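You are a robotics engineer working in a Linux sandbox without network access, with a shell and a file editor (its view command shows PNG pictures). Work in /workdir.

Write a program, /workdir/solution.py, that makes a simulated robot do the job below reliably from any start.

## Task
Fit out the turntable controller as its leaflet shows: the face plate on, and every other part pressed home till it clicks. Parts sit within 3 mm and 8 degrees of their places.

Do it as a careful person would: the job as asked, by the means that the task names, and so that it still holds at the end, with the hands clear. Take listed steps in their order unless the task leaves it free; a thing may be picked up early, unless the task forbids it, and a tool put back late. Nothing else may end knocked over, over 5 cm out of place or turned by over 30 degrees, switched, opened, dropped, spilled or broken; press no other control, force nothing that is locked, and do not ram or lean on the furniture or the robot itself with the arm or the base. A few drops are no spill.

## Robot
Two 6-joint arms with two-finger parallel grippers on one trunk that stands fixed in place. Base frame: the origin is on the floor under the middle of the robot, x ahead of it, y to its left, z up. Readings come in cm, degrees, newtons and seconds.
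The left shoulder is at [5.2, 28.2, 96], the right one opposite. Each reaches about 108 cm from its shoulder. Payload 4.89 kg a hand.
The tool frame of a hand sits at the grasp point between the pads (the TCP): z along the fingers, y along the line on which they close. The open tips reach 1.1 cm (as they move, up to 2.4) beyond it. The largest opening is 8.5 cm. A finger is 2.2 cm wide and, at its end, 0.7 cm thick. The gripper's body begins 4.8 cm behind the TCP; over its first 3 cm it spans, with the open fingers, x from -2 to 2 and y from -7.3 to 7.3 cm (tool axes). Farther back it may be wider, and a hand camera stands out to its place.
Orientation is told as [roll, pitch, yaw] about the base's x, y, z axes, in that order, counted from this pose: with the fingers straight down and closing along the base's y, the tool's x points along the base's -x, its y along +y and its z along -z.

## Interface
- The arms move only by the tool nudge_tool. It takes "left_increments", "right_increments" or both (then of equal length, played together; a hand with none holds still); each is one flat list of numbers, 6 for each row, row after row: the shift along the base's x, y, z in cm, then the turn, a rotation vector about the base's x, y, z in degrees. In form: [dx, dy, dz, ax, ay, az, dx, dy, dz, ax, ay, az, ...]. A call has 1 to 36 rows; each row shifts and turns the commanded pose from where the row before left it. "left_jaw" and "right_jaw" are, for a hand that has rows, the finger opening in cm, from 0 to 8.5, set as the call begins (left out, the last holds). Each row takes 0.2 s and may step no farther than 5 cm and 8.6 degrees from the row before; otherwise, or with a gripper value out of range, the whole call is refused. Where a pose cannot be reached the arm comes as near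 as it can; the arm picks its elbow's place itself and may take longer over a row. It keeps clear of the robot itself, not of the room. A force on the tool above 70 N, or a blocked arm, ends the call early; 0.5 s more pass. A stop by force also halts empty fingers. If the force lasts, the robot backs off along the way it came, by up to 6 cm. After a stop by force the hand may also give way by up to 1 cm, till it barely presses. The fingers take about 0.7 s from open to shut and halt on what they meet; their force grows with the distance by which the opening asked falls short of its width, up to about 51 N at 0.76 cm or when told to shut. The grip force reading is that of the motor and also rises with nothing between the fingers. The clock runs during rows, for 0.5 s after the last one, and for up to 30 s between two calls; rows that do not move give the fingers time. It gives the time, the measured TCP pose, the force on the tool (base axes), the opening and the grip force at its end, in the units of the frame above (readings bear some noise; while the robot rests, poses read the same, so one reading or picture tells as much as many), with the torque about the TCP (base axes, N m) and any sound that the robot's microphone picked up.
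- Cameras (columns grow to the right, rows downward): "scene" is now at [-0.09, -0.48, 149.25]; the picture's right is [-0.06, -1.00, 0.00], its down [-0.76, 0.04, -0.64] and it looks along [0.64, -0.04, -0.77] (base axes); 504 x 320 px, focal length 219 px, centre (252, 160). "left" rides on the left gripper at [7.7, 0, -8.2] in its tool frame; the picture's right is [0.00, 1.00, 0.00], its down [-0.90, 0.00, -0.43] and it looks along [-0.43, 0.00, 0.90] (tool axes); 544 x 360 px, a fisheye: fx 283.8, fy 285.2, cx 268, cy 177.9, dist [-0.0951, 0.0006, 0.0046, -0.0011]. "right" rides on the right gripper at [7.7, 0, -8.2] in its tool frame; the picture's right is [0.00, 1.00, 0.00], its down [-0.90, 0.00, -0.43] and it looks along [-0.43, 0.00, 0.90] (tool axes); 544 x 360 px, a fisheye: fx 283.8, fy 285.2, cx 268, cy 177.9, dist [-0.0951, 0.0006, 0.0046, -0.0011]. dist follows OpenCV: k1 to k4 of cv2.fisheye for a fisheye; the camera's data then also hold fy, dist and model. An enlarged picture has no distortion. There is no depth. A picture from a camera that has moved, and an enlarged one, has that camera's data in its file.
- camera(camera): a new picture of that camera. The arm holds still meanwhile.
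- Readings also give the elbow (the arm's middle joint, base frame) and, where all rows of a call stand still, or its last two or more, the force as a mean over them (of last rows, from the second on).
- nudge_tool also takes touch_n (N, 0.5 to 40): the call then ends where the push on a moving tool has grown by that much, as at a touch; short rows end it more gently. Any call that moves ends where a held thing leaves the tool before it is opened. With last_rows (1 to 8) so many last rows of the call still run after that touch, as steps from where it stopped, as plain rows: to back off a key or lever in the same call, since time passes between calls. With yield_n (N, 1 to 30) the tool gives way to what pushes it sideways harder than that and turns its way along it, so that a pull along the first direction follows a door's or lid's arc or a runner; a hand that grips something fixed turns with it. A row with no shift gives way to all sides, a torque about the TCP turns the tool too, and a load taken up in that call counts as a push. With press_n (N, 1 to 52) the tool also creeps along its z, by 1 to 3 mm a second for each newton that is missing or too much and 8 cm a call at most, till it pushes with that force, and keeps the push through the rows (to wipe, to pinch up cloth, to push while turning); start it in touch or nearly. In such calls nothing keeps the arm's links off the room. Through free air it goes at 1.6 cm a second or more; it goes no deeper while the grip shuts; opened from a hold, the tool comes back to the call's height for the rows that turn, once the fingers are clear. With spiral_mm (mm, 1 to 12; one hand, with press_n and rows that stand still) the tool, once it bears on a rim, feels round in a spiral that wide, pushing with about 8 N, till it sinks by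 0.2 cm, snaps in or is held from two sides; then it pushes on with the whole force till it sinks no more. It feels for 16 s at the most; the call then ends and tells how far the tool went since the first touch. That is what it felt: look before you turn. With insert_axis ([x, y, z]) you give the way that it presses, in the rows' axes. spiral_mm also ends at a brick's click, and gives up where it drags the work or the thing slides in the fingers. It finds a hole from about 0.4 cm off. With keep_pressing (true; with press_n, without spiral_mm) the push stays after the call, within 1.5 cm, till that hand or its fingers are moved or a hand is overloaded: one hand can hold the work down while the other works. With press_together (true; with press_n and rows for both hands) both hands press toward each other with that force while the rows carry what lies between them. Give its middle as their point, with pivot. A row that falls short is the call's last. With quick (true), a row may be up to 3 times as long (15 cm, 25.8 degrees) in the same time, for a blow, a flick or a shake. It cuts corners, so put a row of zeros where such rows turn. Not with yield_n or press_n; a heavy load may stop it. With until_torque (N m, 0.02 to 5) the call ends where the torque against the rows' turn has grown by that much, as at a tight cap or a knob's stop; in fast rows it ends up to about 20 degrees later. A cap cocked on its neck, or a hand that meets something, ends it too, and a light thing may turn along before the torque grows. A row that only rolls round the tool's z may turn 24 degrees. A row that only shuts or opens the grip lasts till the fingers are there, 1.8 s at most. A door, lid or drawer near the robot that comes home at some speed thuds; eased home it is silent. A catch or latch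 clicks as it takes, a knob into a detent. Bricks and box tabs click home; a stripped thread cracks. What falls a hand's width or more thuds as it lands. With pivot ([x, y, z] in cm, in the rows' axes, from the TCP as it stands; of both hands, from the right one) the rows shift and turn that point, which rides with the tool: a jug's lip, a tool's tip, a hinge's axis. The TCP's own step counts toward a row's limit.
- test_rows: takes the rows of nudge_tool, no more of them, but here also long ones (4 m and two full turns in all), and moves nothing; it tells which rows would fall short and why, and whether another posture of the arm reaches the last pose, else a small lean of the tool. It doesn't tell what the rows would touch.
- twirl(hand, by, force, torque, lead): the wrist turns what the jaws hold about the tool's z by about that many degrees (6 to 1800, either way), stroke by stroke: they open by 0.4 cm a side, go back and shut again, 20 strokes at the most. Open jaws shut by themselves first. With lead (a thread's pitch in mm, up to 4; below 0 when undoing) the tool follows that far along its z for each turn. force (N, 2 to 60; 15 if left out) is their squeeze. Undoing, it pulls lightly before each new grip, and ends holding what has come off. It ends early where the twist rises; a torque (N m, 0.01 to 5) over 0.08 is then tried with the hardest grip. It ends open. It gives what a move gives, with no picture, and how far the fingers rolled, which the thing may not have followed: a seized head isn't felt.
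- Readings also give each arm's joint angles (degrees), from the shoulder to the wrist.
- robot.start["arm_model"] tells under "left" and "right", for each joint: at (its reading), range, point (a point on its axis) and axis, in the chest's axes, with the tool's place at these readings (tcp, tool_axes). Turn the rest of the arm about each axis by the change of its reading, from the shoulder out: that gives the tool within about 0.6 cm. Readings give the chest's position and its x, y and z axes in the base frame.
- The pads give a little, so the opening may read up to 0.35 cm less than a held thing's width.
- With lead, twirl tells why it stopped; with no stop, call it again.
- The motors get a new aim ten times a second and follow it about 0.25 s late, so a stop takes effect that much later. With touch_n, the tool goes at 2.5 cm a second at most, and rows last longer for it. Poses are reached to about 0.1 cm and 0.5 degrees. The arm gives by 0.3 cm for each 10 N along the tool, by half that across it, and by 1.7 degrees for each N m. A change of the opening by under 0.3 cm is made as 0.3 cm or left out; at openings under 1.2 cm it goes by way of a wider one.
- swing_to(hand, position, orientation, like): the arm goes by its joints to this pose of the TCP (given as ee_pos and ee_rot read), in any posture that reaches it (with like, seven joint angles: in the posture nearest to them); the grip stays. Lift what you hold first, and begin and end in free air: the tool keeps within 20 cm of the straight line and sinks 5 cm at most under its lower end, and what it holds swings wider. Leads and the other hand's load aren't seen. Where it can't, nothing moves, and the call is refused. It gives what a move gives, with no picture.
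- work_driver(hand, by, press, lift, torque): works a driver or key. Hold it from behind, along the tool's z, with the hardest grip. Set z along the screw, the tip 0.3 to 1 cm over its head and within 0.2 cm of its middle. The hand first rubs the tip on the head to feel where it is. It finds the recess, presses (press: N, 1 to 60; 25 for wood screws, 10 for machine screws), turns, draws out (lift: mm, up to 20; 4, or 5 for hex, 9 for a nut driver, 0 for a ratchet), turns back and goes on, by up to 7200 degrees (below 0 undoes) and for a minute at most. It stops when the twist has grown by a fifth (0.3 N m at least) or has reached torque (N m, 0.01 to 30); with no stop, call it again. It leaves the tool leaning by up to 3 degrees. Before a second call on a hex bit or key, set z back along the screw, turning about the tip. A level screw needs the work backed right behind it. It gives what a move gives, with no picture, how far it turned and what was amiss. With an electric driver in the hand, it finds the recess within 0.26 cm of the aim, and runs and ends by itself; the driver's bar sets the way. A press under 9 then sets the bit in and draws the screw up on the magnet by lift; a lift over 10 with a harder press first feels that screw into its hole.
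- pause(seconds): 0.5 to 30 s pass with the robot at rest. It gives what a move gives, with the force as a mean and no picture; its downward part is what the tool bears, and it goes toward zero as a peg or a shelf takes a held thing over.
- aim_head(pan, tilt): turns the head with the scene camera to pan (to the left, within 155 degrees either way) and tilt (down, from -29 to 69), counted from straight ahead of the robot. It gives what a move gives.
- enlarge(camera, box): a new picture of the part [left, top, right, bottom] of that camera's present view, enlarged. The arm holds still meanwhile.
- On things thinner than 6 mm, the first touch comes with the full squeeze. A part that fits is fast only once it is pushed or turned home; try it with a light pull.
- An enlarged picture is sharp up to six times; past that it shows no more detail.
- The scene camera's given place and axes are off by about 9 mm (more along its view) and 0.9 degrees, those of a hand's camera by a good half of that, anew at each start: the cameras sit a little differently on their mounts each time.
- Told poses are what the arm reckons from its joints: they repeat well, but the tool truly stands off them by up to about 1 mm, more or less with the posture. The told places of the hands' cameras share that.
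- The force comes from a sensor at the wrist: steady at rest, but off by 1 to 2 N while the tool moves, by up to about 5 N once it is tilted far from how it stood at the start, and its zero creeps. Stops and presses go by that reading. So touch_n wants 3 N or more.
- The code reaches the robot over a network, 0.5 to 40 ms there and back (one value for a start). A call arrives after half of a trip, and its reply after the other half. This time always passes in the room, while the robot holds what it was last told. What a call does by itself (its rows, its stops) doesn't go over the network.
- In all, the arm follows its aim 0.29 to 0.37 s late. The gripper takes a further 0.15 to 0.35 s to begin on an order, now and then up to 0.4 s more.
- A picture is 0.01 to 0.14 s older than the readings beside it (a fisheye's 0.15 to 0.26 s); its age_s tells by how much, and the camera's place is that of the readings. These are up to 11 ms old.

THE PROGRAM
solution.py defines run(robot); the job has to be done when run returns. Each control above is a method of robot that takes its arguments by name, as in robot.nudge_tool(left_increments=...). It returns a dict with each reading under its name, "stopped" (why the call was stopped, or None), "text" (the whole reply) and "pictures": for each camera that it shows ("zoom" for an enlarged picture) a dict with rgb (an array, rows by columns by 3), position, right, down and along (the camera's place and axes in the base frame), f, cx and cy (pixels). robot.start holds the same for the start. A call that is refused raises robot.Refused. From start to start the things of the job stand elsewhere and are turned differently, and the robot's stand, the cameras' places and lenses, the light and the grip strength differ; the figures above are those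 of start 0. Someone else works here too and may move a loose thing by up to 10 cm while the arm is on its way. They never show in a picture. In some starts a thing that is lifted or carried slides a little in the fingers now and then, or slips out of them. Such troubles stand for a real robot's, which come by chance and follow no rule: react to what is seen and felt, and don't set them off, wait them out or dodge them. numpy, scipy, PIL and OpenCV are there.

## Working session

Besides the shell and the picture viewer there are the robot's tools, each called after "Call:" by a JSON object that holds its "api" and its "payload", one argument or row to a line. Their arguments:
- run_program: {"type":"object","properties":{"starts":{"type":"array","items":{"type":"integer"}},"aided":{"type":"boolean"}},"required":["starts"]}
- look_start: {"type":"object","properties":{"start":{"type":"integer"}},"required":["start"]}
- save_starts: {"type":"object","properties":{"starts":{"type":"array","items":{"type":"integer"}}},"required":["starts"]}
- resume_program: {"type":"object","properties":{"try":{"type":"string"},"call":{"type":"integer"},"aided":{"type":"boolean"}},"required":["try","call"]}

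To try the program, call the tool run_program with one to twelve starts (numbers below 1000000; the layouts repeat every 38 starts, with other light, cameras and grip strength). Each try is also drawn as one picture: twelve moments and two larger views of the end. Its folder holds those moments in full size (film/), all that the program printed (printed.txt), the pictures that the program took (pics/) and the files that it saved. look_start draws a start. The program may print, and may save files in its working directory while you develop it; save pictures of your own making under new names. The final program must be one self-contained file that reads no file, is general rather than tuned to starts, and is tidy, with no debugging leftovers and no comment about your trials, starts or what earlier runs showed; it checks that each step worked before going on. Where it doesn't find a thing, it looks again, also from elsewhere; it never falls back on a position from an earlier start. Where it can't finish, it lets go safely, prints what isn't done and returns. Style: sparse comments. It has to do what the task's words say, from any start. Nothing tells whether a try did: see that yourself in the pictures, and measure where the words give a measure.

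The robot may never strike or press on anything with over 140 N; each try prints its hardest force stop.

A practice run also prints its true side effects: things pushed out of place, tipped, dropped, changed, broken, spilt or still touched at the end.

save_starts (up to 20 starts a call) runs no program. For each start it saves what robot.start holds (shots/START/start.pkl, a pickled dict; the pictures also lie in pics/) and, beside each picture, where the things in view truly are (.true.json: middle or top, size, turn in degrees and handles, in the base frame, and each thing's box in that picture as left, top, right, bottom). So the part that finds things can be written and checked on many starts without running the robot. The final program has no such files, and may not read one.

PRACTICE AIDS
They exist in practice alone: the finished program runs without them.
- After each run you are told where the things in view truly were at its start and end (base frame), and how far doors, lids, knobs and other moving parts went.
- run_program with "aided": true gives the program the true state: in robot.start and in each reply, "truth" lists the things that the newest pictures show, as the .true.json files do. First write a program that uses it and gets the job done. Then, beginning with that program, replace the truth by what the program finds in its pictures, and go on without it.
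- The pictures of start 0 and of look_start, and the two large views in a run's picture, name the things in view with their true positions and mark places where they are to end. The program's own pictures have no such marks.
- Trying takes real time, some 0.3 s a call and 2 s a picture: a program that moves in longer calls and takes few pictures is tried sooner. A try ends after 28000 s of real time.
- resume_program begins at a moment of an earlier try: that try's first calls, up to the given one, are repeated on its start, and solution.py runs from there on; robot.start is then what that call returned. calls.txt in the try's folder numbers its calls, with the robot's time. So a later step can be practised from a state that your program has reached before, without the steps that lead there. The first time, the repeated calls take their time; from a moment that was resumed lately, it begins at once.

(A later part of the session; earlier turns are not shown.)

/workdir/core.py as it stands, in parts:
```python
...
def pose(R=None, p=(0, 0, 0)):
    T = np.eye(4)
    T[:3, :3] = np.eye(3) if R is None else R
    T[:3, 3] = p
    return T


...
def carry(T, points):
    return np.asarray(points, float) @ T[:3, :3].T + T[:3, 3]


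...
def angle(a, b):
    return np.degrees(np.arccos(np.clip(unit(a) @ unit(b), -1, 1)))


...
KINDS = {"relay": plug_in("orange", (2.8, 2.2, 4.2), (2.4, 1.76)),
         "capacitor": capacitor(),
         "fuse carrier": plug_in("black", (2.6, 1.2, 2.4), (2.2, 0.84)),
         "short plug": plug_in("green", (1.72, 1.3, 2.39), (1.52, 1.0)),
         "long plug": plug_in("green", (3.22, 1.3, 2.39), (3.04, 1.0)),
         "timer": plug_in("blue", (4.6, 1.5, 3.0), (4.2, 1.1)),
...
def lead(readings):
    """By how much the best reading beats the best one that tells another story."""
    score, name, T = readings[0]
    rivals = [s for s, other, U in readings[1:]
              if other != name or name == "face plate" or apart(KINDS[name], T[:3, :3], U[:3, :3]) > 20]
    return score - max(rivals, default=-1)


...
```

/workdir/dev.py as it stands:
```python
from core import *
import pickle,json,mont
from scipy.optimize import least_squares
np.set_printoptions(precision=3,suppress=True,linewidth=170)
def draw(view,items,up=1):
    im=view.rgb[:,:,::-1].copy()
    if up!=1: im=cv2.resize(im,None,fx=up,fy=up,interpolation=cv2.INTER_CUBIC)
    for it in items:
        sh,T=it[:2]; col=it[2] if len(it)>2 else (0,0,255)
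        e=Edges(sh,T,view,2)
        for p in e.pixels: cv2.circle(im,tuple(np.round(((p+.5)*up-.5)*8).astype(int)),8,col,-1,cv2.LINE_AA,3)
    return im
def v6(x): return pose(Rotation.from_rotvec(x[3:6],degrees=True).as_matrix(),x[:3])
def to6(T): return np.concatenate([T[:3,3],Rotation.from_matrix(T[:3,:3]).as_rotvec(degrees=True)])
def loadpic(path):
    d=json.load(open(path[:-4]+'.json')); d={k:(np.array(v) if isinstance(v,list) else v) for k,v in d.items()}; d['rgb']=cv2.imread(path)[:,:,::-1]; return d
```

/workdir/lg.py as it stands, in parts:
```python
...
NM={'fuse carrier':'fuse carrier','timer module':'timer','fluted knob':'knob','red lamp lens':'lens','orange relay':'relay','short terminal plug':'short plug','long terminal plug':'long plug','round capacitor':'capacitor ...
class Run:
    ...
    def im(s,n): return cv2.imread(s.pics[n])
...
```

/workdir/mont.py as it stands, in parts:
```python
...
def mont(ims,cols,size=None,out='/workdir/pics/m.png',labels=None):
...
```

```bash
cd /workdir && cat > tr.py <<'EOF'
from lg import *
def trace(r,a=0,b=10**9,moves=True):
    for e in r.log:
        if not a<=e[1]<=b: continue
        if e[0]=='move':
            if moves or e[10] or e[11]:
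                ex=[l[:60] if l.startswith('heard') else l.split('): ')[-1][:34] for l in e[11]]
                print(f"{e[1]} {e[2]:.0f} {e[3][0]}{e[4]}",' '.join(f'{k.split("_")[-1] if "jaw" in k else k}={round(v,2) if isinstance(v,float) else v}' for k,v in e[5].items() if k!='insert_axis'),np.array(e[6]).round(2),np.array(e[7]).round(0),'F',np.array(e[8]).round(0),'w',e[9],*ex)
        elif e[0]=='note':
            if e[3]=='plan':
                m=e[6]; T=e[5]
                print(f"{e[1]} PLAN {e[4]} at",T[:3,3].round(1),'tilt %.0f'%angle(T[:3,2],Z),m and (m['hand'],'lean %.0f/%.0f'%(angle((T@m['grasp'])[:3,2],-Z),angle((m['goal']@m['grasp'])[:3,2],-Z)),'w %.1f'%m['width'],'gape %.1f'%m['gape'],'seat' if m['seated'] else 'board %.0f'%angle(m['goal'][:3,2],Z),m['goal'][:3,3].round(1)),'cpu %.1f'%e[7])
            elif e[3]=='map': print(e[1],'MAP',[(p['colour'][:3],*p['point'][:2].round(0).astype(int).tolist()) for p in e[8]])
            else: print(e[1],'NOTE',*[x.round(2) if isinstance(x,np.ndarray) else x for x in e[3:]])
        elif e[3]=='firm_match':
            if moves: print(f"{e[1]}   match {e[4][0]}",(to6(pose(e[5][0][:3,:3]@e[4][1][:3,:3].T,e[5][0][:3,3]-e[4][1][:3,3]))).round(2),'%.2f'%e[5][1])
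        elif e[3] in('read_part','read_plate'):
            R=e[5]
            if moves and R: print(f"{e[1]}   read {R[0][1]} sc {R[0][0]:.2f} lead {lead(R):.2f} tilt {angle(R[0][2][:3,2],Z):.0f}",carry(R[0][2],KINDS[R[0][1]].middle).round(2))
        elif e[3]=='inspect': print(e[6],e[1],'inspect',e[4][1]['colour'],e[4][1]['point'].round(1),e[5])
        elif e[3] in('check_chassis','check_load','overlap','sightings','find_leaflet','board_in_scene','find_chassis'):
            if moves and e[3]=='overlap': print(e[1],'  overlap %.2f'%e[5])
        elif e[3]=='calibration': print(e[1],'calib',to6(e[5][0]).round(2),'%.3f'%e[5][2])
        elif moves or e[5] is not True: print(e[6],e[1],e[3],e[5] if not isinstance(e[5],(np.ndarray,list,dict)) else '')
if __name__=='__main__':
    r=Run(sys.argv[1])
    if len(sys.argv)>2: trace(r,int(sys.argv[2]),int(sys.argv[3]))
    else: trace(r,moves=False)
EOF
python3 tr.py 16 | head -70
```

```text
18 calib [-0.21 -0.01 -0.68  0.38  0.65  0.11] 0.011
36 MAP [('whi', 48, 0), ('gre', 60, 12), ('pur', 54, 9), ('gre', 68, 14), ('bla', 88, -14), ('ora', 74, 6), ('blu', 77, -21), ('bla', 80, -25), ('bla', 69, -25), ('red', 75, -28), ('bla', 85, -19), ('ora', 75, 7), ('bla', 55, -22), ('bla', 27, 7), ('blu', 76, -19), ('bla', 41, -6), ('bla', 25, 11)]
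36 42 inspect orange [74.5  5.8 75.4] True
43 PLAN relay at [73.7  3.8 75.9] tilt 90 ('right', 'lean 0/0', 'w 2.8', 'gape 4.5', 'board 90', array([56.6, 18.6, 75.9])) cpu 0.8
59 86 r17 touch_n=3 [56.61 21.1  77.55] [-0. -0. 90.] F [ 1. -0.  1.] w 2.79 the force on the tool changed by a
62 PLAN relay at [56.6 18.6 75.9] tilt 90 ('right', 'lean 0/0', 'w 2.8', 'gape 4.5', 'board 90', array([56.6, 18.6, 75.9])) cpu 1.3
80 116 r18 touch_n=3 [56.58 20.99 77.54] [ 0. -1. 90.] F [ 1. -1.  0.] w 2.79 the force on the tool changed by a
83 PLAN relay at [56.6 18.5 75.9] tilt 90 ('right', 'lean 0/0', 'w 2.8', 'gape 4.5', 'board 90', array([56.6, 18.6, 75.9])) cpu 1.2
98 139 r2  [56.58 20.99 81.68] [ 0. -0. 90.] F [ 0. -0.  1.] w 0.0 the held thing left the tool; the 
101 PLAN relay at [56.6 18.6 75.9] tilt 90 ('right', 'lean 0/0', 'w 2.8', 'gape 4.5', 'board 90', array([56.6, 18.6, 75.9])) cpu 1.3
118 168 r16 touch_n=3 [56.59 21.03 77.6 ] [ 0. -1. 90.] F [0. 0. 0.] w 2.79 the force on the tool changed by a
121 PLAN relay at [56.6 18.5 75.9] tilt 90 ('right', 'lean 0/0', 'w 2.8', 'gape 4.5', 'board 90', array([56.6, 18.6, 75.9])) cpu 1.3
138 198 r17 touch_n=3 [56.59 20.99 77.64] [ 0. -1. 90.] F [0. 0. 2.] w 2.79 the force on the tool changed by a
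141 PLAN relay at [56.6 18.5 75.9] tilt 90 ('right', 'lean 0/0', 'w 2.8', 'gape 4.5', 'board 90', array([56.6, 18.6, 75.9])) cpu 1.3
158 226 r17 touch_n=3 [56.56 21.09 77.61] [ 0. -0. 90.] F [ 1. -1.  1.] w 2.79 the force on the tool changed by a
36 160 fit False
160 170 inspect purple [54.   9.  75.4] True
171 PLAN capacitor at [52.4  8.5 76.1] tilt 90 ('right', 'lean 45/45', 'w 2.5', 'gape 4.2', 'board 0', array([50.9,  9.3, 74.8])) cpu 0.4
187 270 r19 touch_n=3 [49.68  8.39 78.77] [  1. -47.  35.] F [ 1. -2. -2.] w 2.49 the force on the tool changed by a
190 PLAN capacitor at [51.   9.4 74.8] tilt 0 ('right', 'lean 0/0', 'w 2.5', 'gape 4.2', 'seat', array([71.8, -0.6, 77.6])) cpu 4.9
215 312 r5 press_n=35 [71.74 -0.63 81.29] [-0.  0. 30.] F [-9. -6. 27.] w 2.49 heard: snap
218 225 inspect black [ 88.3 -14.2  75.4] True
226 PLAN fuse carrier at [ 87.6 -13.1  75.5] tilt 90 ('right', 'lean 1/0', 'w 2.6', 'gape 4.3', 'board 90', array([49.9,  9.9, 75.4])) cpu 0.5
242 353 r17 touch_n=3 [51.23  9.1  77.54] [  0.   2. -30.] F [-0. -0.  2.] w 2.6 the force on the tool changed by a
245 PLAN fuse carrier at [49.8 10.  75.4] tilt 90 ('right', 'lean 30/60', 'w 2.6', 'gape 4.3', 'board 0', array([50.9,  9.3, 74.8])) cpu 0.2
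264 392 r16 touch_n=3 [48.84 10.56 77.36] [ -1.  62. 149.] F [-1.  1. -1.] w 2.6 the force on the tool changed by a
267 PLAN fuse carrier at [51.   9.4 74.8] tilt 0 ('right', 'lean 0/0', 'w 1.2', 'gape 2.9', 'seat', array([75.2, -4. , 77.6])) cpu 0.3
292 433 r5 press_n=35 [75.29 -4.06 81.36] [ -1.   1. -44.] F [-8. -5. 28.] w 1.23 heard: snap
295 302 inspect black [ 80.3 -24.8  75.4] True
302 308 inspect black [ 68.6 -24.7  75.4] True
309 PLAN fuse carrier at [ 67.4 -25.3  75.4] tilt 90 ('right', 'lean 30/60', 'w 2.6', 'gape 4.3', 'board 0', array([ 66.5, -20.4,  74.8])) cpu 0.1
325 484 r18 touch_n=3 [ 65.1  -22.05  77.29] [  -0.   63. -130.] F [-0. -3. -2.] w 2.6 the force on the tool changed by a
328 PLAN fuse carrier at [ 66.5 -20.4  74.8] tilt 0 ('right', 'lean 0/0', 'w 1.2', 'gape 2.9', 'seat', array([78.4, -7.3, 77.6])) cpu 0.3
351 521 r5 press_n=20 [78.36 -7.28 81.42] [  1.  -1. -46.] F [-2. -2. 13.] w 1.23 heard: snap
355 362 inspect green [60.1 11.8 75.4] True
363 PLAN short plug at [61.3 11.4 75.5] tilt 90 ('right', 'lean 30/60', 'w 1.7', 'gape 3.4', 'board 0', array([59.4,  9.3, 74.8])) cpu 0.2
363 373 pick False
373 380 inspect green [60.2 11.7 75.5] False
380 386 inspect green [67.9 14.  75.4] True
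404 MAP [('whi', 48, 0), ('blu', 77, -21), ('bla', 80, -25), ('gre', 68, 14), ('bla', 84, -19), ('ora', 57, 21), ('gre', 51, 13), ('red', 75, -28), ('bla', 78, 18), ('bla', 59, 36), ('bla', 67, 16), ('bla', 76, 17), ('pur', 60, 43)]
404 410 inspect green [51.3 13.  75.4] True
411 PLAN short plug at [52.3 12.7 75.5] tilt 90 ('right', 'lean 31/60', 'w 1.7', 'gape 3.4', 'board 0', array([53.6,  9.5, 74.8])) cpu 0.2
427 623 r18 touch_n=3 [53.59  7.36 77.43] [  0.  61. -90.] F [ 0. -2.  0.] w 1.72 the force on the tool changed by a
430 PLAN short plug at [53.6  9.5 74.8] tilt 0 ('right', 'lean 0/0', 'w 1.3', 'gape 3.0', 'seat', array([65.4, -0.2, 77.6])) cpu 0.2
456 663 r5 press_n=35 [65.38 -0.1  81.34] [ -0.  -3. -45.] F [-7. -6. 29.] w 1.28 heard: snap
460 PLAN long plug at [66.6 14.3 75.5] tilt 90 ('right', 'lean 0/0', 'w 2.4', 'gape 4.1', 'board 90', array([56.7,  8.3, 75.5])) cpu 0.6
476 692 r2  [57.71  7.15 81.41] [   0.   -2. -100.] F [-0. -0.  1.] w 0.0 the held thing left the tool; the 
479 PLAN long plug at [56.7  8.3 75.5] tilt 90 ('right', 'lean 30/60', 'w 3.2', 'gape 4.9', 'board 0', array([57.9,  8.1, 74.8])) cpu 0.2
499 732 r18 touch_n=3 [55.77  8.46 77.61] [  0.  60. 170.] F [-1. -0. -2.] w 3.23 the force on the tool changed by a
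502 PLAN long plug at [57.9  8.1 74.8] tilt 0 ('right', 'lean 0/0', 'w 1.3', 'gape 3.0', 'seat', array([69.1, -3.9, 77.6])) cpu 0.3
526 772 r5 press_n=35 [69.16 -3.92 81.63] [ -1.  -2. 136.] F [-5. -7. 30.] w 1.28 heard: snap
529 536 inspect blue [ 77.2 -21.   75.4] True
537 PLAN timer at [ 76.2 -22.   75.6] tilt 90 ('right', 'lean 30/60', 'w 4.6', 'gape 6.3', 'board 0', array([50.8,  9.5, 74.8])) cpu 0.2
553 817 r18 touch_n=3 [50.76  7.66 77.42] [  0.  62. -90.] F [-0. -2.  0.] w 4.6 the force on the tool changed by a
556 PLAN timer at [50.8  9.5 74.8] tilt 0 ('right', 'lean 0/0', 'w 1.5', 'gape 3.2', 'seat', array([74.2, -9. , 77.6])) cpu 0.3
581 857 r5 press_n=35 [74.24 -8.99 81.44] [  1.   1. -46.] F [-7. -1. 29.] w 1.47 heard: snap
584 591 inspect white [48.1  0.2 75.6] True
592 PLAN face plate at [47.7  0.5 74.8] tilt 0 ('right', 'lean 0/0', 'w 4.0', 'gape 5.7', 'seat', array([67.1, -9. , 78. ])) cpu 0.1
619 PLAN knob at [ 80.3 -25.2  74.9] tilt 0 ('right', 'lean 0/0', 'w 2.2', 'gape 3.9', 'seat', array([62.7, -4.6, 79.8])) cpu 2.4
642 939 r5 press_n=35 [62.76 -4.49 82.52] [  0.   0. 150.] F [-9. -5. 32.] w 2.2 heard: snap
645 652 inspect black [ 84.2 -18.8  75.4] True
653 PLAN knob at [ 84.5 -19.2  74.9] tilt 1 ('right', 'lean 1/0', 'w 2.2', 'gape 3.9', 'seat', array([66.8, -8.7, 79.8])) cpu 2.6
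678 988 r5 press_n=35 [66.89 -8.64 82.58] [ -0.   0. 135.] F [-7. -4. 32.] w 2.16 heard: snap
681 688 inspect red [ 74.8 -28.4  75.4] True
689 PLAN lens at [ 74.8 -28.2  74.9] tilt 2 ('right', 'lean 2/0', 'w 1.7', 'gape 3.4', 'seat', array([ 71.5, -13.4,  79.6])) cpu 1.6
712 1034 r5 press_n=20 [ 71.54 -13.31  82.54] [-0. -0. 45.] F [-1.  1. 16.] w 1.67 heard: snap
```

```bash
cd /workdir && python3 tr.py 0 270 302; python3 tr.py 2 515 546
```

```text
270   match assembly [ 0.08  0.02 -0.01  0.34 -0.   -0.03] 0.79
271 395 r1  [75.3   6.06 87.71] [ 1. -1. 31.] F [ 0. -0. -0.] w 1.24
272 398 r10 touch_n=5 [75.29  6.09 82.72] [ 1. -1. 30.] F [-0.  0.  0.] w 1.24
273 399 r2  [75.29  6.09 82.74] [ 1. -1. 30.] F [-0.  0. -0.] w 1.24
274   match fuse carrier [ 0.   -0.05  0.08 -0.4   0.95  0.29] 0.59
274   match assembly [ 0.06  0.   -0.01  0.24  0.29 -0.  ] 0.82
275 400 r2  [75.29  6.07 82.52] [ 0. -2. 31.] F [0. 0. 0.] w 1.24
276 401 r2  [75.17  6.07 82.52] [ 0. -2. 31.] F [ 1.  0. -0.] w 1.24
277 403 r6 press_n=8 [75.21  6.15 81.78] [ 1. -2. 31.] F [-0.  1.  4.] w 1.24
278 404 r5 press_n=20 [75.21  6.16 81.56] [ 1. -2. 31.] F [-4.  0. 16.] w 1.24
279 406 r5 press_n=35 [75.22  6.18 81.23] [ 0. -2. 31.] F [-5. -1. 29.] w 1.24 heard: snap
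280 408 r6 press_n=50 [75.25  6.23 81.13] [ 0. -3. 31.] F [-7. -2. 47.] w 1.24
281 411 r5 jaw=1.9 [75.26  6.22 81.15] [ 0. -2. 31.] F [ 0. -0.  1.] w 1.92
282 412 r4  [75.15  6.08 80.84] [ 1. -2. 31.] F [ 0. -0. -0.] w 1.92
265 282 insert True
226 282 fit True
283 413 r2  [75.18  6.07 86.47] [ 1. -2. 31.] F [ 0. -0. -0.] w 1.92
285 416 r9 jaw=8.5 [61.15 -8.78 89.86] [-0. -8. 30.] F [-0.  0.  0.] w 8.52
288 420 r18 jaw=8.5 [55.61 -6.21 86.83] [  0. -24. -60.] F [-2.  1. -0.] w 8.52
289   read short plug sc 0.65 lead 0.51 tilt 90 [ 58.14 -10.56  75.43]
282 289 inspect green [ 58.  -10.6  75.4] True
290 PLAN short plug at [58.6 -9.5 75.4] tilt 90 ('right', 'lean 30/60', 'w 1.7', 'gape 3.4', 'board 0', array([ 57.3, -10.6,  74.8])) cpu 0.2
292 426 r24 jaw=8.5 [ 57.69 -11.65  85.59] [  1. -30.  65.] F [1. 0. 1.] w 8.52
293   match short plug [-0.01  0.05  0.03  0.98 -0.5   0.14] 0.68
293   overlap 0.97
293 293 confirm True
294 429 r3 jaw=3.42 [ 57.69 -11.65  85.59] [  1. -30.  65.] F [1. 0. 1.] w 3.4
295 430 r2  [ 57.71 -11.73  82.26] [  0. -31.  66.] F [ 1. -0.  1.] w 3.4
296 432 r8 touch_n=5 [ 57.61 -11.71  78.29] [  1. -31.  65.] F [2. 0. 0.] w 3.4
297 434 r7 touch_n=4 [ 57.63 -11.73  77.84] [  1. -32.  65.] F [ 1. -0.  1.] w 3.4
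298 436 r5 jaw=0.0 [ 57.65 -11.73  77.85] [  1. -31.  66.] F [ 1. -0.  1.] w 1.72
299 438 r4  [ 57.61 -11.72  79.28] [  1. -31.  66.] F [ 1. -0. -0.] w 1.72
290 299 pick True
300 439 r3  [ 57.62 -11.73  87.06] [  1. -31.  65.] F [ 0.  0. -0.] w 1.72
302 444 r21  [55.21 -9.49 86.42] [ -1.  60. 150.] F [-5.  2. -1.] w 0.0 heard: thud the held thing left the tool; the 
299 302 set_down False
282 302 fit GiveUp('lost')
515 755 r2  [ 80.72 -13.5   78.02] [ 0.  0. 30.] F [-0. -1.  0.] w 6.32
516 756 r2  [ 80.74 -13.71  78.01] [-0.  1. 30.] F [-0. -1. -0.] w 6.32
517 758 r7 touch_n=4 [ 80.76 -13.65  77.42] [ 0.  1. 30.] F [ 0. -1.  0.] w 6.32
518 760 r5 jaw=0.0 [ 80.75 -13.63  77.43] [ 0.  1. 30.] F [ 0. -1.  0.] w 4.59
519 762 r3  [ 80.74 -13.6   78.91] [ 0.  1. 30.] F [-0. -1.  0.] w 4.59
506 519 pick True
520 763 r3  [ 80.73 -13.6   86.54] [ 0.  1. 30.] F [ 0. -1. -0.] w 4.59
522 764 r4  [ 80.77 -13.88  86.52] [-0.  0. 30.] F [-0. -1. -0.] w 4.59
523   match timer [-0.03  0.01  0.06 -0.39 -0.34 -0.51] 0.61
524 765 r2  [ 80.8  -13.87  81.56] [ 0.  0. 30.] F [-0. -1.  0.] w 4.59
525 768 r7 touch_n=5 [ 80.87 -13.77  77.98] [-0.  1. 30.] F [ 0. -1.  0.] w 4.59
526 771 r16 touch_n=3 [ 80.74 -13.78  77.47] [-0.  1. 30.] F [-0. -1.  1.] w 4.59 the force on the tool changed by a
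527 773 r5 jaw=6.2 [ 80.74 -13.78  77.47] [-0.  1. 30.] F [-0. -1.  1.] w 6.29
528 774 r4  [ 80.73 -13.78  79.93] [-0.  1. 30.] F [-0. -1. -0.] w 6.29
519 528 set_down True
529 PLAN timer at [ 79.1 -14.8  75.5] tilt 90 ('right', 'lean 0/0', 'w 4.6', 'gape 6.3', 'board 90', array([ 79.1, -14.8,  75.5])) cpu 0.5
530 776 r2  [ 80.69 -13.79  85.77] [-0.  1. 30.] F [ 0. -1.  1.] w 6.29
532 777 r4 jaw=8.5 [ 80.77 -13.76  84.98] [-0.  0. 30.] F [-1. -1.  1.] w 8.53
533   match timer [-0.03 -0.01  0.01 -0.33  0.56 -0.27] 0.68
533   overlap 0.97
533 533 confirm True
534 779 r3 jaw=6.3 [ 80.77 -13.76  84.98] [-0.  0. 30.] F [-1. -1.  1.] w 6.32
535 780 r2  [ 80.67 -13.77  81.94] [ 0.  0. 30.] F [-0. -1.  1.] w 6.32
536 782 r8 touch_n=5 [ 80.77 -13.75  77.95] [ 0.  0. 30.] F [-1. -1.  1.] w 6.32
537 783 r2  [ 80.66 -13.77  78.07] [ 0.  1. 30.] F [ 0. -1.  0.] w 6.32
538 784 r2  [ 80.75 -13.86  77.98] [ 0.  0. 30.] F [-0. -1.  0.] w 6.32
539 786 r2  [ 80.77 -13.75  77.97] [ 0.  0. 30.] F [ 0. -1.  0.] w 6.32
540 786 r2  [ 80.66 -13.76  77.98] [ 0.  0. 30.] F [ 0. -1.  0.] w 6.32
541 789 r7 touch_n=4 [ 80.67 -13.75  77.37] [-0.  1. 30.] F [ 0. -1.  0.] w 6.32
542 791 r5 jaw=0.0 [ 80.67 -13.76  77.38] [-0.  1. 30.] F [ 0. -1.  0.] w 4.59
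543 792 r3  [ 80.76 -13.74  78.9 ] [-0.  1. 30.] F [ 0. -1. -1.] w 4.59
529 543 pick True
544 793 r3  [ 80.68 -13.75  86.56] [-0.  1. 30.] F [ 0. -1.  0.] w 4.59
546 794 r4  [ 80.8  -13.87  86.45] [ 0. -0. 30.] F [-0. -1. -0.] w 3.48 the held thing left the tool; the 
543 546 set_down False
478 546 fit GiveUp('lost')
```

```bash
cd /workdir && cat simplan.py && python3 tr.py 16 83 100 && python3 - <<'EOF'
from lg import *
r=Run('16')
C=[t for t in r.truth if t['name']=='controller chassis']; print(C[-1])
for t in r.truth:
    if t['centre'][2]>78.3 and t['name'] in NM and abs(t['tilt'])<5 and t['centre'][2]<81: print(t['name'],t['centre'],t['foot_top_z'],t['tilt'])
EOF
```

```text
# offline planner check on the true layouts of logged survey runs
from lg import *
import time
class Fake:
    class Refused(Exception): pass
    def __init__(s): s.start=pickle.load(open('shots/0/start.pkl','rb'))
    def test_rows(s,**k): return {'text':'ok'}
def fake_bench(r):
    b=Bench(Fake()); e=r.notes('map')[0]; b.board,b.chassis,b.leaflet,b.cloth=e[4:8]
    b.loose=[Part(p['colour'],p['point'],p['name'],p['T']) for p in r.notes('parts')[0][4]]
    for h in b.hands: h.T=b.rest_pose(h); h.calibrated=h.parked=True
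    b.use=lambda h:setattr(b,'hand',h); return b
if __name__=='__main__':
  for d in sys.argv[1:]:
    r=Run(d); b=fake_bench(r); print('==',d)
    for name,seat,depth in seats():
        p=next((p for p in b.loose if p.name==name),None)
        if p is None: continue
        for k in range(4):
            t0=time.time(); m=Planner(b,p,b.chassis@seat,[]).best()
            if m is None: print(name,'NO PLAN',time.time()-t0); break
            tk,pt=p.T@m.grasp,m.goal@m.grasp; tip=carry(m.grasp,(0,0,tip_reach(m.width)))
            print(f"{name:12} {m.hand.side:5} tilt {angle(p.T[:3,2],Z):.0f}->{angle(m.goal[:3,2],Z):.0f} {'seat' if m.seated else 'down'} w {m.width} gape {m.gape-m.width:.1f} lean {angle(tk[:3,2],-Z)*np.sign(tk[2,0]):.0f}/{angle(pt[:3,2],-Z)*np.sign(pt[2,0]):.0f} tip",tip.round(2),carry(inverse(b.board),m.goal[:3,3])[:2].round(),f'{time.time()-t0:.1f}s')
            p.put(m.goal)
            if m.seated: b.loose.remove(p); p.put(seat); b.fitted.append(p); break
83 PLAN relay at [56.6 18.5 75.9] tilt 90 ('right', 'lean 0/0', 'w 2.8', 'gape 4.5', 'board 90', array([56.6, 18.6, 75.9])) cpu 1.2
84 122 r3  [56.54 20.99 86.09] [ 0. -1. 90.] F [ 0. -0. -0.] w 4.44
86 124 r4 jaw=8.5 [56.56 21.01 85.06] [ 0.  0. 90.] F [-0.  0.  0.] w 8.47
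87   match relay [ 0.03  0.02  0.   -0.29 -0.14 -0.64] 0.82
87   overlap 0.98
87 87 confirm True
88 126 r3 jaw=4.5 [56.56 21.01 85.06] [ 0.  0. 90.] F [-0.  0.  0.] w 4.49
89 127 r1  [56.61 21.08 82.06] [-0.  0. 90.] F [ 0. -0.  0.] w 4.49
90 129 r8 touch_n=5 [56.64 21.09 78.22] [-0.  0. 90.] F [-0. -0.  0.] w 4.49
91 132 r8 touch_n=4 [56.55 21.01 77.6 ] [-0.  0. 90.] F [ 1. -0.  0.] w 4.49
92 134 r5 jaw=0.0 [56.56 21.   77.61] [-0.  1. 90.] F [ 1. -0.  0.] w 2.79
93 135 r3  [56.53 21.   79.09] [-0.  1. 90.] F [ 0. -0. -1.] w 2.79
83 93 pick True
94 136 r3  [56.55 21.   86.72] [ 0.  0. 90.] F [-0. -0. -1.] w 2.79
96 138 r4  [56.55 21.08 86.75] [ 0.  0. 90.] F [-0. -0. -1.] w 2.79
97   match relay [-0.02 -0.01  0.   -0.11  0.68  0.43] 0.70
98 139 r2  [56.58 20.99 81.68] [ 0. -0. 90.] F [ 0. -0.  1.] w 0.0 the held thing left the tool; the 
99 142 r5 jaw=4.4 [56.58 20.99 81.68] [ 0. -0. 90.] F [ 0. -0.  1.] w 4.4
100 143 r4  [56.54 20.99 84.15] [ 0. -0. 90.] F [ 0.  0. -0.] w 4.4
93 100 set_down True
{'name': 'controller chassis', 'centre': [70.5, -5.6, 78.0], 'size': [21.0, 14.4, 6.2], 'yaw': -45.0, 'tilt': 0, 'foot_top_z': [74.9, 81.0]}
round capacitor [71.9, -0.5, 79.6] [77.7, 81.6] 0
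fuse carrier [75.3, -3.9, 78.9] [77.7, 80.1] 1
fuse carrier [78.5, -7.2, 78.9] [77.7, 80.1] 0
short terminal plug [65.5, -0.1, 78.9] [77.7, 80.1] 0
long terminal plug [69.2, -3.8, 78.9] [77.7, 80.1] 0
long terminal plug [69.1, -3.7, 79.8] [78.5, 81.1] 3
timer module [74.2, -8.9, 79.2] [77.7, 80.7] 0
timer module [74.3, -8.9, 79.2] [77.7, 80.7] 0
face plate [67.2, -8.8, 79.0] [78.3, 79.8] 0
fluted knob [62.8, -4.5, 80.7] [79.9, 81.5] 0
fluted knob [66.9, -8.6, 80.7] [79.9, 81.5] 0
red lamp lens [71.6, -13.3, 80.6] [79.8, 81.4] 0
```

```bash
cd /workdir && python3 - <<'EOF'
from lg import *
r=Run('16')
ks=sorted(r.pics); print(ks)
sel=[k for k in ks if k>500][:40]
print(sel)
pick=[ks[2],ks[3]]+[k for k in ks if k in range(515,525)][:2]+[k for k in ks if k in range(600,616)][:3]+[k for k in ks if k in range(700,712)][:2]
mont.mont([r.im(k) for k in pick],3,(500,420),labels=pick)
EOF
```

```text
[5, 8, 11, 15, 18, 21, 24, 27, 30, 33, 36, 39, 42, 46, 56, 66, 77, 87, 97, 105, 115, 125, 135, 145, 155, 164, 167, 170, 174, 184, 194, 204, 205, 209, 222, 225, 229, 239, 249, 261, 271, 282, 283, 287, 299, 302, 305, 308, 312, 322, 332, 342, 343, 348, 359, 362, 366, 377, 380, 383, 386, 389, 392, 395, 398, 401, 404, 407, 410, 414, 424, 434, 447, 448, 452, 464, 475, 484, 496, 506, 516, 517, 521, 533, 536, 540, 550, 560, 570, 571, 575, 588, 591, 595, 606, 607, 611, 623, 633, 634, 638, 649, 652, 656, 667, 668, 672, 685, 688, 692, 702, 703, 707]
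[506, 516, 517, 521, 533, 536, 540, 550, 560, 570, 571, 575, 588, 591, 595, 606, 607, 611, 623, 633, 634, 638, 649, 652, 656, 667, 668, 672, 685, 688, 692, 702, 703, 707]
```

View /workdir/pics/m.png

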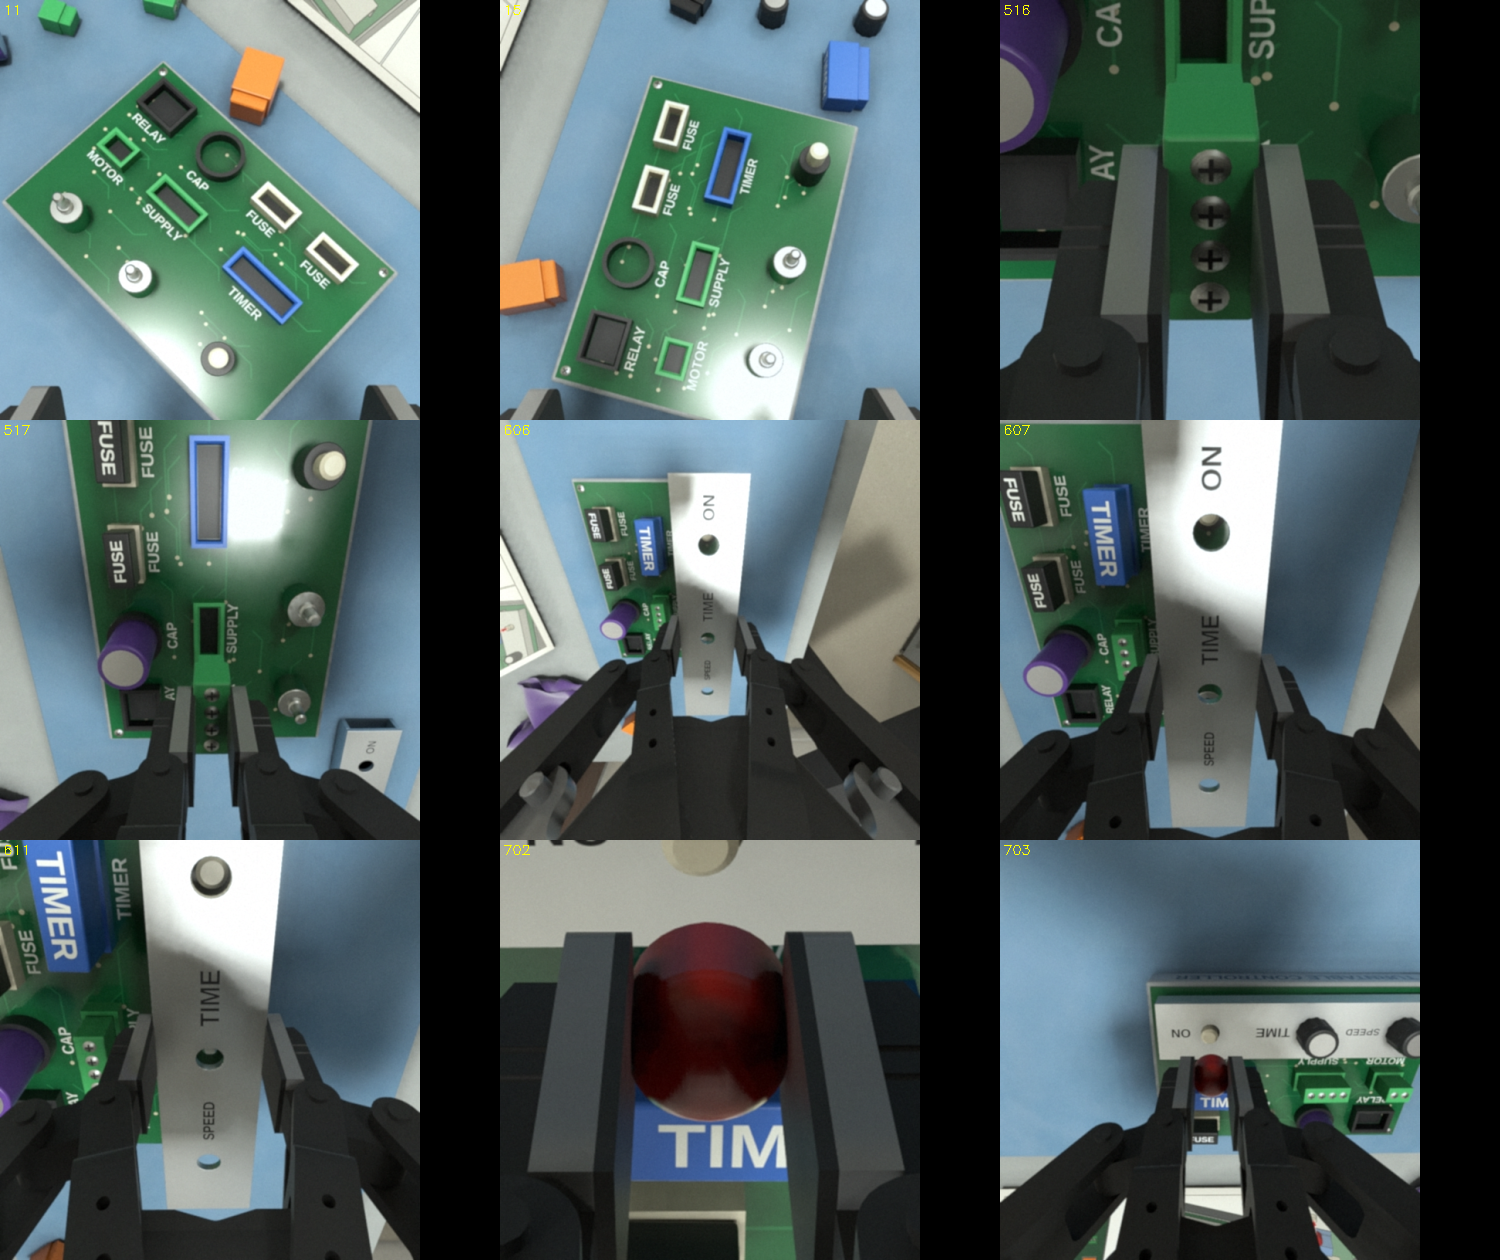

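```bash
cd /workdir && python3 - <<'EOF'
from lg import *
r=Run('16')
pick=[359,362,383,386,407,410,484,496,533,536,39,42,222,225,703,707]
mont.mont([r.im(k) for k in pick],4,(380,380),labels=pick)
EOF
```

```text
(no output)
```

View /workdir/pics/m.png

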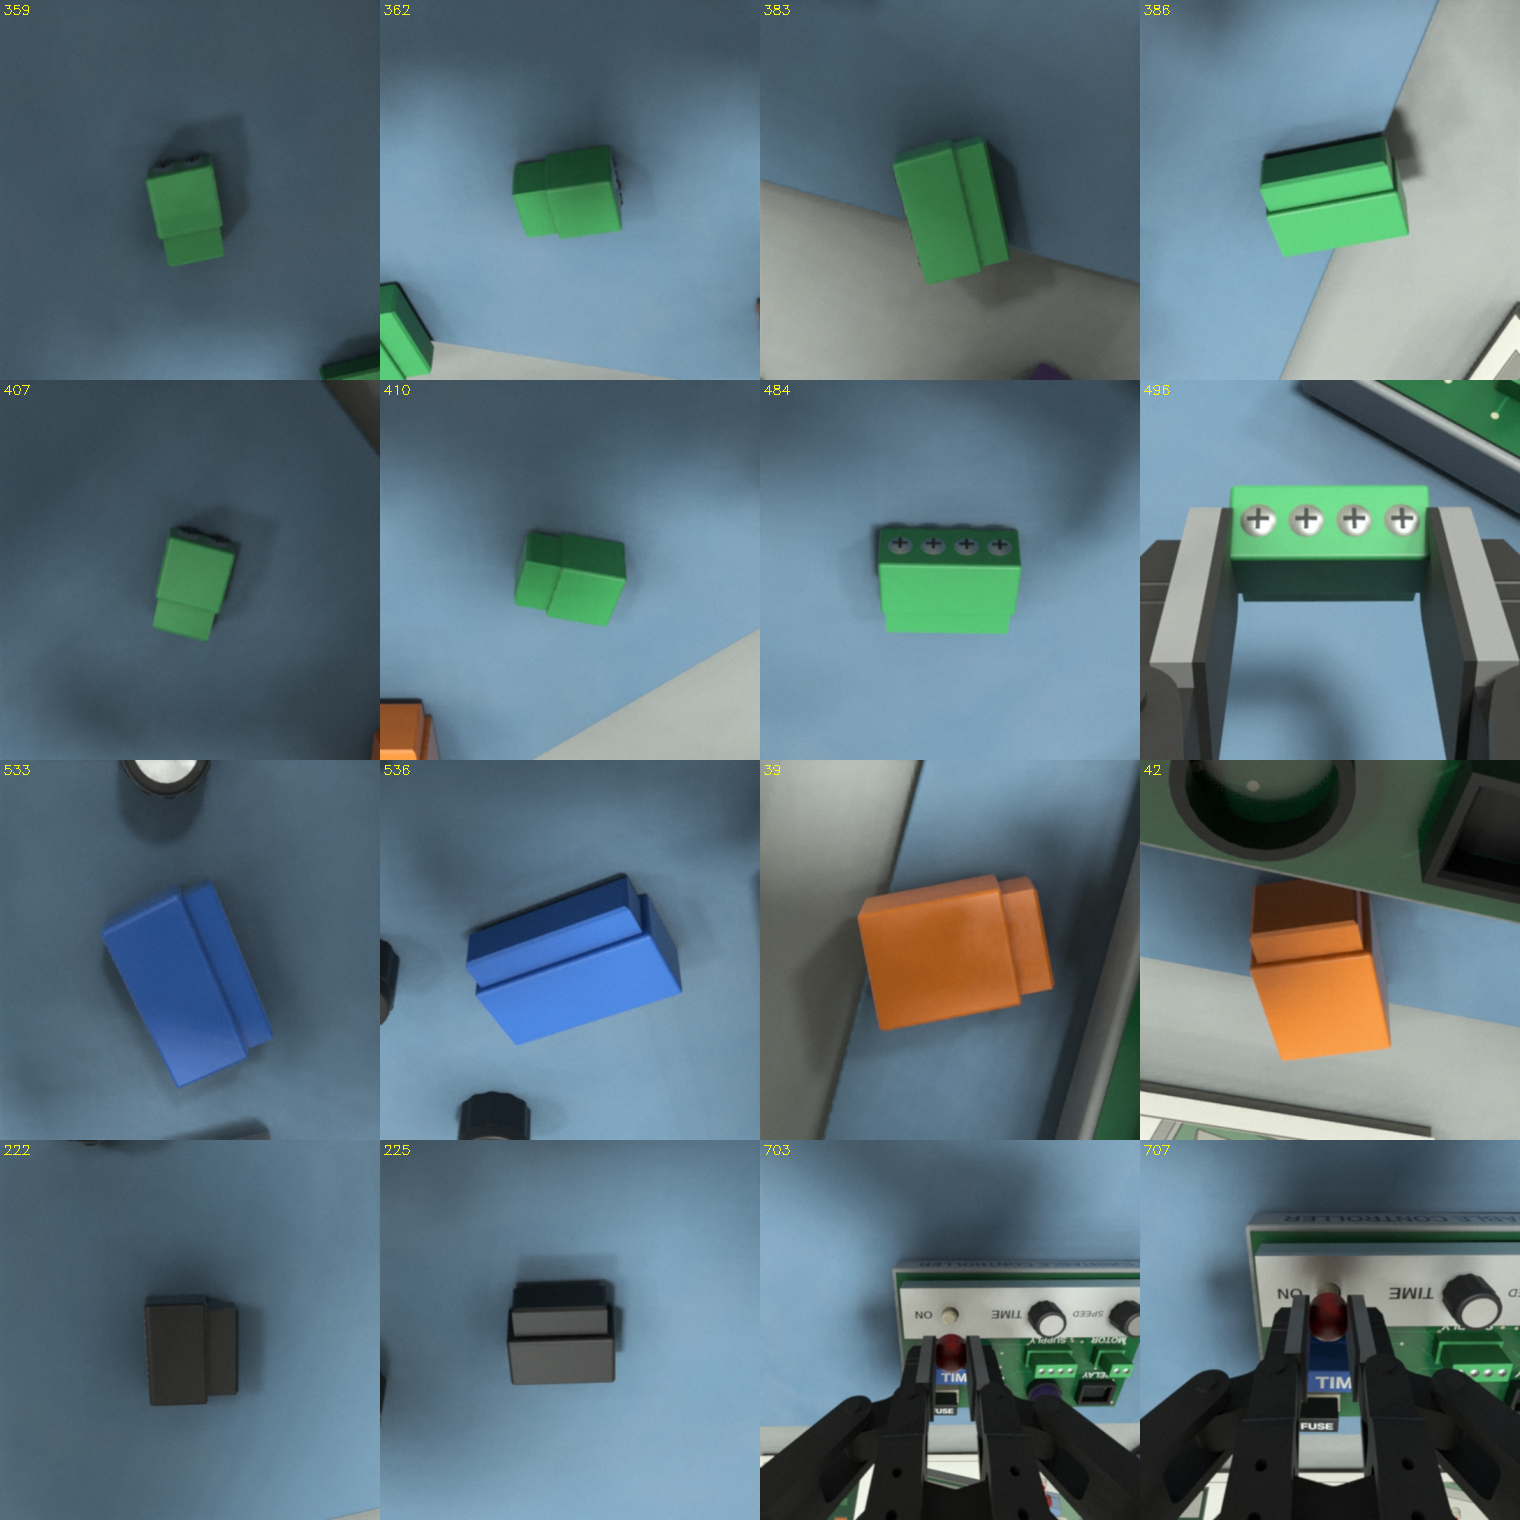

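```bash
cd /workdir && python3 tr.py 16 205 220 | grep -v match; python3 tr.py 16 349 356| grep -v match;  python3 tr.py 16 608 622| grep -v match; python3 tr.py 16 708 717| grep -v match
```

```text
206 299 r1  [71.82 -0.59 87.53] [-0.  0. 30.] F [ 0. -0. -0.] w 2.49
207 302 r10 touch_n=5 [71.85 -0.61 82.68] [-0.  0. 30.] F [-1. -1. -0.] w 2.49
208 303 r2  [71.85 -0.61 82.69] [-0.  0. 30.] F [-1. -1. -0.] w 2.49
210 304 r2  [71.74 -0.6  82.28] [-0.  0. 30.] F [ 0. -0.  0.] w 2.49
211 306 r2  [71.95 -0.59 82.28] [-0.  0. 30.] F [ 0.  0. -0.] w 2.49
212 307 r2  [71.83 -0.59 82.38] [-0.  0. 30.] F [ 0. -0. -1.] w 2.49
213 308 r6 press_n=8 [71.83 -0.56 82.05] [-0.  0. 30.] F [-2. -2.  6.] w 2.49
214 310 r5 press_n=20 [71.82 -0.56 82.04] [-0. -0. 30.] F [-5. -4. 17.] w 2.49
215 312 r5 press_n=35 [71.74 -0.63 81.29] [-0.  0. 30.] F [-9. -6. 27.] w 2.49 heard: snap
216 314 r6 press_n=50 [71.91 -0.56 80.91] [-0. -0. 30.] F [-8. -5. 41.] w 2.49
217 317 r5 jaw=3.18 [71.91 -0.56 80.91] [ 0. -0. 30.] F [ 0. -1.  0.] w 3.19
218 318 r4  [71.79 -0.65 80.77] [-0.  0. 30.] F [-0. -1. -0.] w 3.19
200 218 insert True
160 218 fit True
219 319 r2  [71.8  -0.63 86.32] [-0.  0. 30.] F [ 0. -0. -0.] w 3.19
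349 517 r2  [78.28 -7.24 82.56] [  1.  -1. -46.] F [-0. -1.  1.] w 1.23
350 519 r6 press_n=8 [78.36 -7.28 81.95] [  1.  -1. -46.] F [-0. -1.  5.] w 1.23
351 521 r5 press_n=20 [78.36 -7.28 81.42] [  1.  -1. -46.] F [-2. -2. 13.] w 1.23 heard: snap
352 522 r5 press_n=35 [78.36 -7.29 81.41] [  1.  -1. -46.] F [-4. -4. 30.] w 1.23
353 524 r6 press_n=50 [78.44 -7.3  81.31] [  1.  -1. -46.] F [-9. -6. 47.] w 1.23
354 527 r5 jaw=1.9 [78.45 -7.3  81.31] [  1.  -1. -46.] F [ 0. -0.  0.] w 1.91
355 529 r4  [78.25 -7.29 81.2 ] [  1.  -1. -46.] F [-0. -1.  0.] w 1.91
338 355 insert True
295 355 fit True
356 530 r2  [78.34 -7.27 86.33] [  1.  -1. -46.] F [ 0. -1. -0.] w 1.91
608 893 r1  [67.11 -8.92 86.66] [ -0.  -0. 135.] F [-0. -1. -1.] w 4.0
609 895 r8 touch_n=5 [67.16 -8.94 82.77] [ -0.  -0. 135.] F [ 1. -1. -0.] w 4.0
610 896 r2  [67.17 -8.94 82.79] [ -0.  -0. 135.] F [ 1. -1. -0.] w 4.0
612 898 r2  [67.07 -8.95 82.56] [ -0.  -0. 135.] F [ 1. -0. -0.] w 4.0
613 899 r2  [67.18 -8.84 82.66] [  0.  -0. 135.] F [ 1. -0. -0.] w 4.0
614 900 r2  [67.17 -8.85 82.52] [ -0.  -0. 135.] F [ 1. -0. -0.] w 4.0
615 901 r2  [67.18 -8.85 82.49] [ -0.  -0. 135.] F [ 1. -1.  0.] w 4.0
616 903 r6 press_n=8 [67.11 -8.84 81.12] [ -0.  -0. 135.] F [ 1. -1. -0.] w 4.0
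617 905 r5 jaw=4.7 [67.11 -8.84 81.12] [ -0.  -0. 135.] F [ 0. -1.  0.] w 4.73
618 906 r4  [67.1  -8.85 83.63] [ -0.  -0. 135.] F [ 1. -1.  0.] w 4.73
602 618 insert True
584 618 fit True
619 PLAN knob at [ 80.3 -25.2  74.9] tilt 0 ('right', 'lean 0/0', 'w 2.2', 'gape 3.9', 'seat', array([62.7, -4.6, 79.8])) cpu 2.4
620 910 r1  [67.11 -8.85 86.07] [ -0.  -0. 135.] F [ 0. -0.  0.] w 4.73
622 912 r9 jaw=8.5 [ 80.3  -25.23  85.04] [ -0.  -0. 124.] F [ 0. -0.  0.] w 8.51
708 1028 r2  [ 71.55 -13.35  83.67] [-0. -0. 45.] F [1. 0. 0.] w 1.67
709 1029 r2  [ 71.57 -13.34  83.57] [ 0. -0. 45.] F [ 1. -1.  1.] w 1.67
710 1030 r2  [ 71.47 -13.34  83.64] [ 0. -0. 45.] F [ 1. -1.  0.] w 1.67
711 1032 r6 press_n=8 [ 71.54 -13.35  82.66] [-0. -0. 45.] F [1. 0. 3.] w 1.67
712 1034 r5 press_n=20 [ 71.54 -13.31  82.54] [-0. -0. 45.] F [-1.  1. 16.] w 1.67 heard: snap
713 1036 r5 press_n=35 [ 71.54 -13.31  82.51] [-0. -1. 45.] F [-7. -0. 32.] w 1.67
714 1038 r6 press_n=50 [ 71.57 -13.29  82.23] [-0. -1. 45.] F [-8. -1. 46.] w 1.67
715 1041 r5 jaw=2.38 [ 71.58 -13.29  82.24] [-0. -1. 45.] F [ 0. -0.  1.] w 2.35
716 1042 r4  [ 71.48 -13.4   82.27] [ 0. -1. 45.] F [ 1. -0.  0.] w 2.35
698 716 insert True
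681 716 fit True
717 1043 r2  [ 71.45 -13.38  86.39] [-0. -1. 45.] F [ 0.  1. -0.] w 2.35
```

```bash
cd /workdir && cat > solution.py <<'EOF'
import numpy as np
def run(robot):
    def go(rows,**k):
        r=robot.nudge_tool(right_increments=np.ravel(rows).tolist(),**k)
        print(len(rows),rows[0][:3],k,r['t'],r['right_ee_pos'],r['right_wrist_force'],r.get('right_mean force'),r['right_opening'],r['stopped'],[l for l in r['text'].split('\n') if 'heard' in l or 'press' in l]); return r
    S=[0]*6
    print(robot.start['right_ee_pos'])
    r=go([S]*5,press_n=35,insert_axis=[0,0,-1]); print(r['text'])
    go([S]*2)
    go([S]*2,right_jaw=3.2)
    go([[0,0,0.1,0,0,0]])
    go([[0,0,0.3,0,0,0]])
    go([[0,0,0.5,0,0,0]])
    go([[0,0,0.5,0,0,0]])
    go([[0,0,0.5,0,0,0]])
    go([[0,0,0.5,0,0,0]])
EOF
```

```text
(no output)
```

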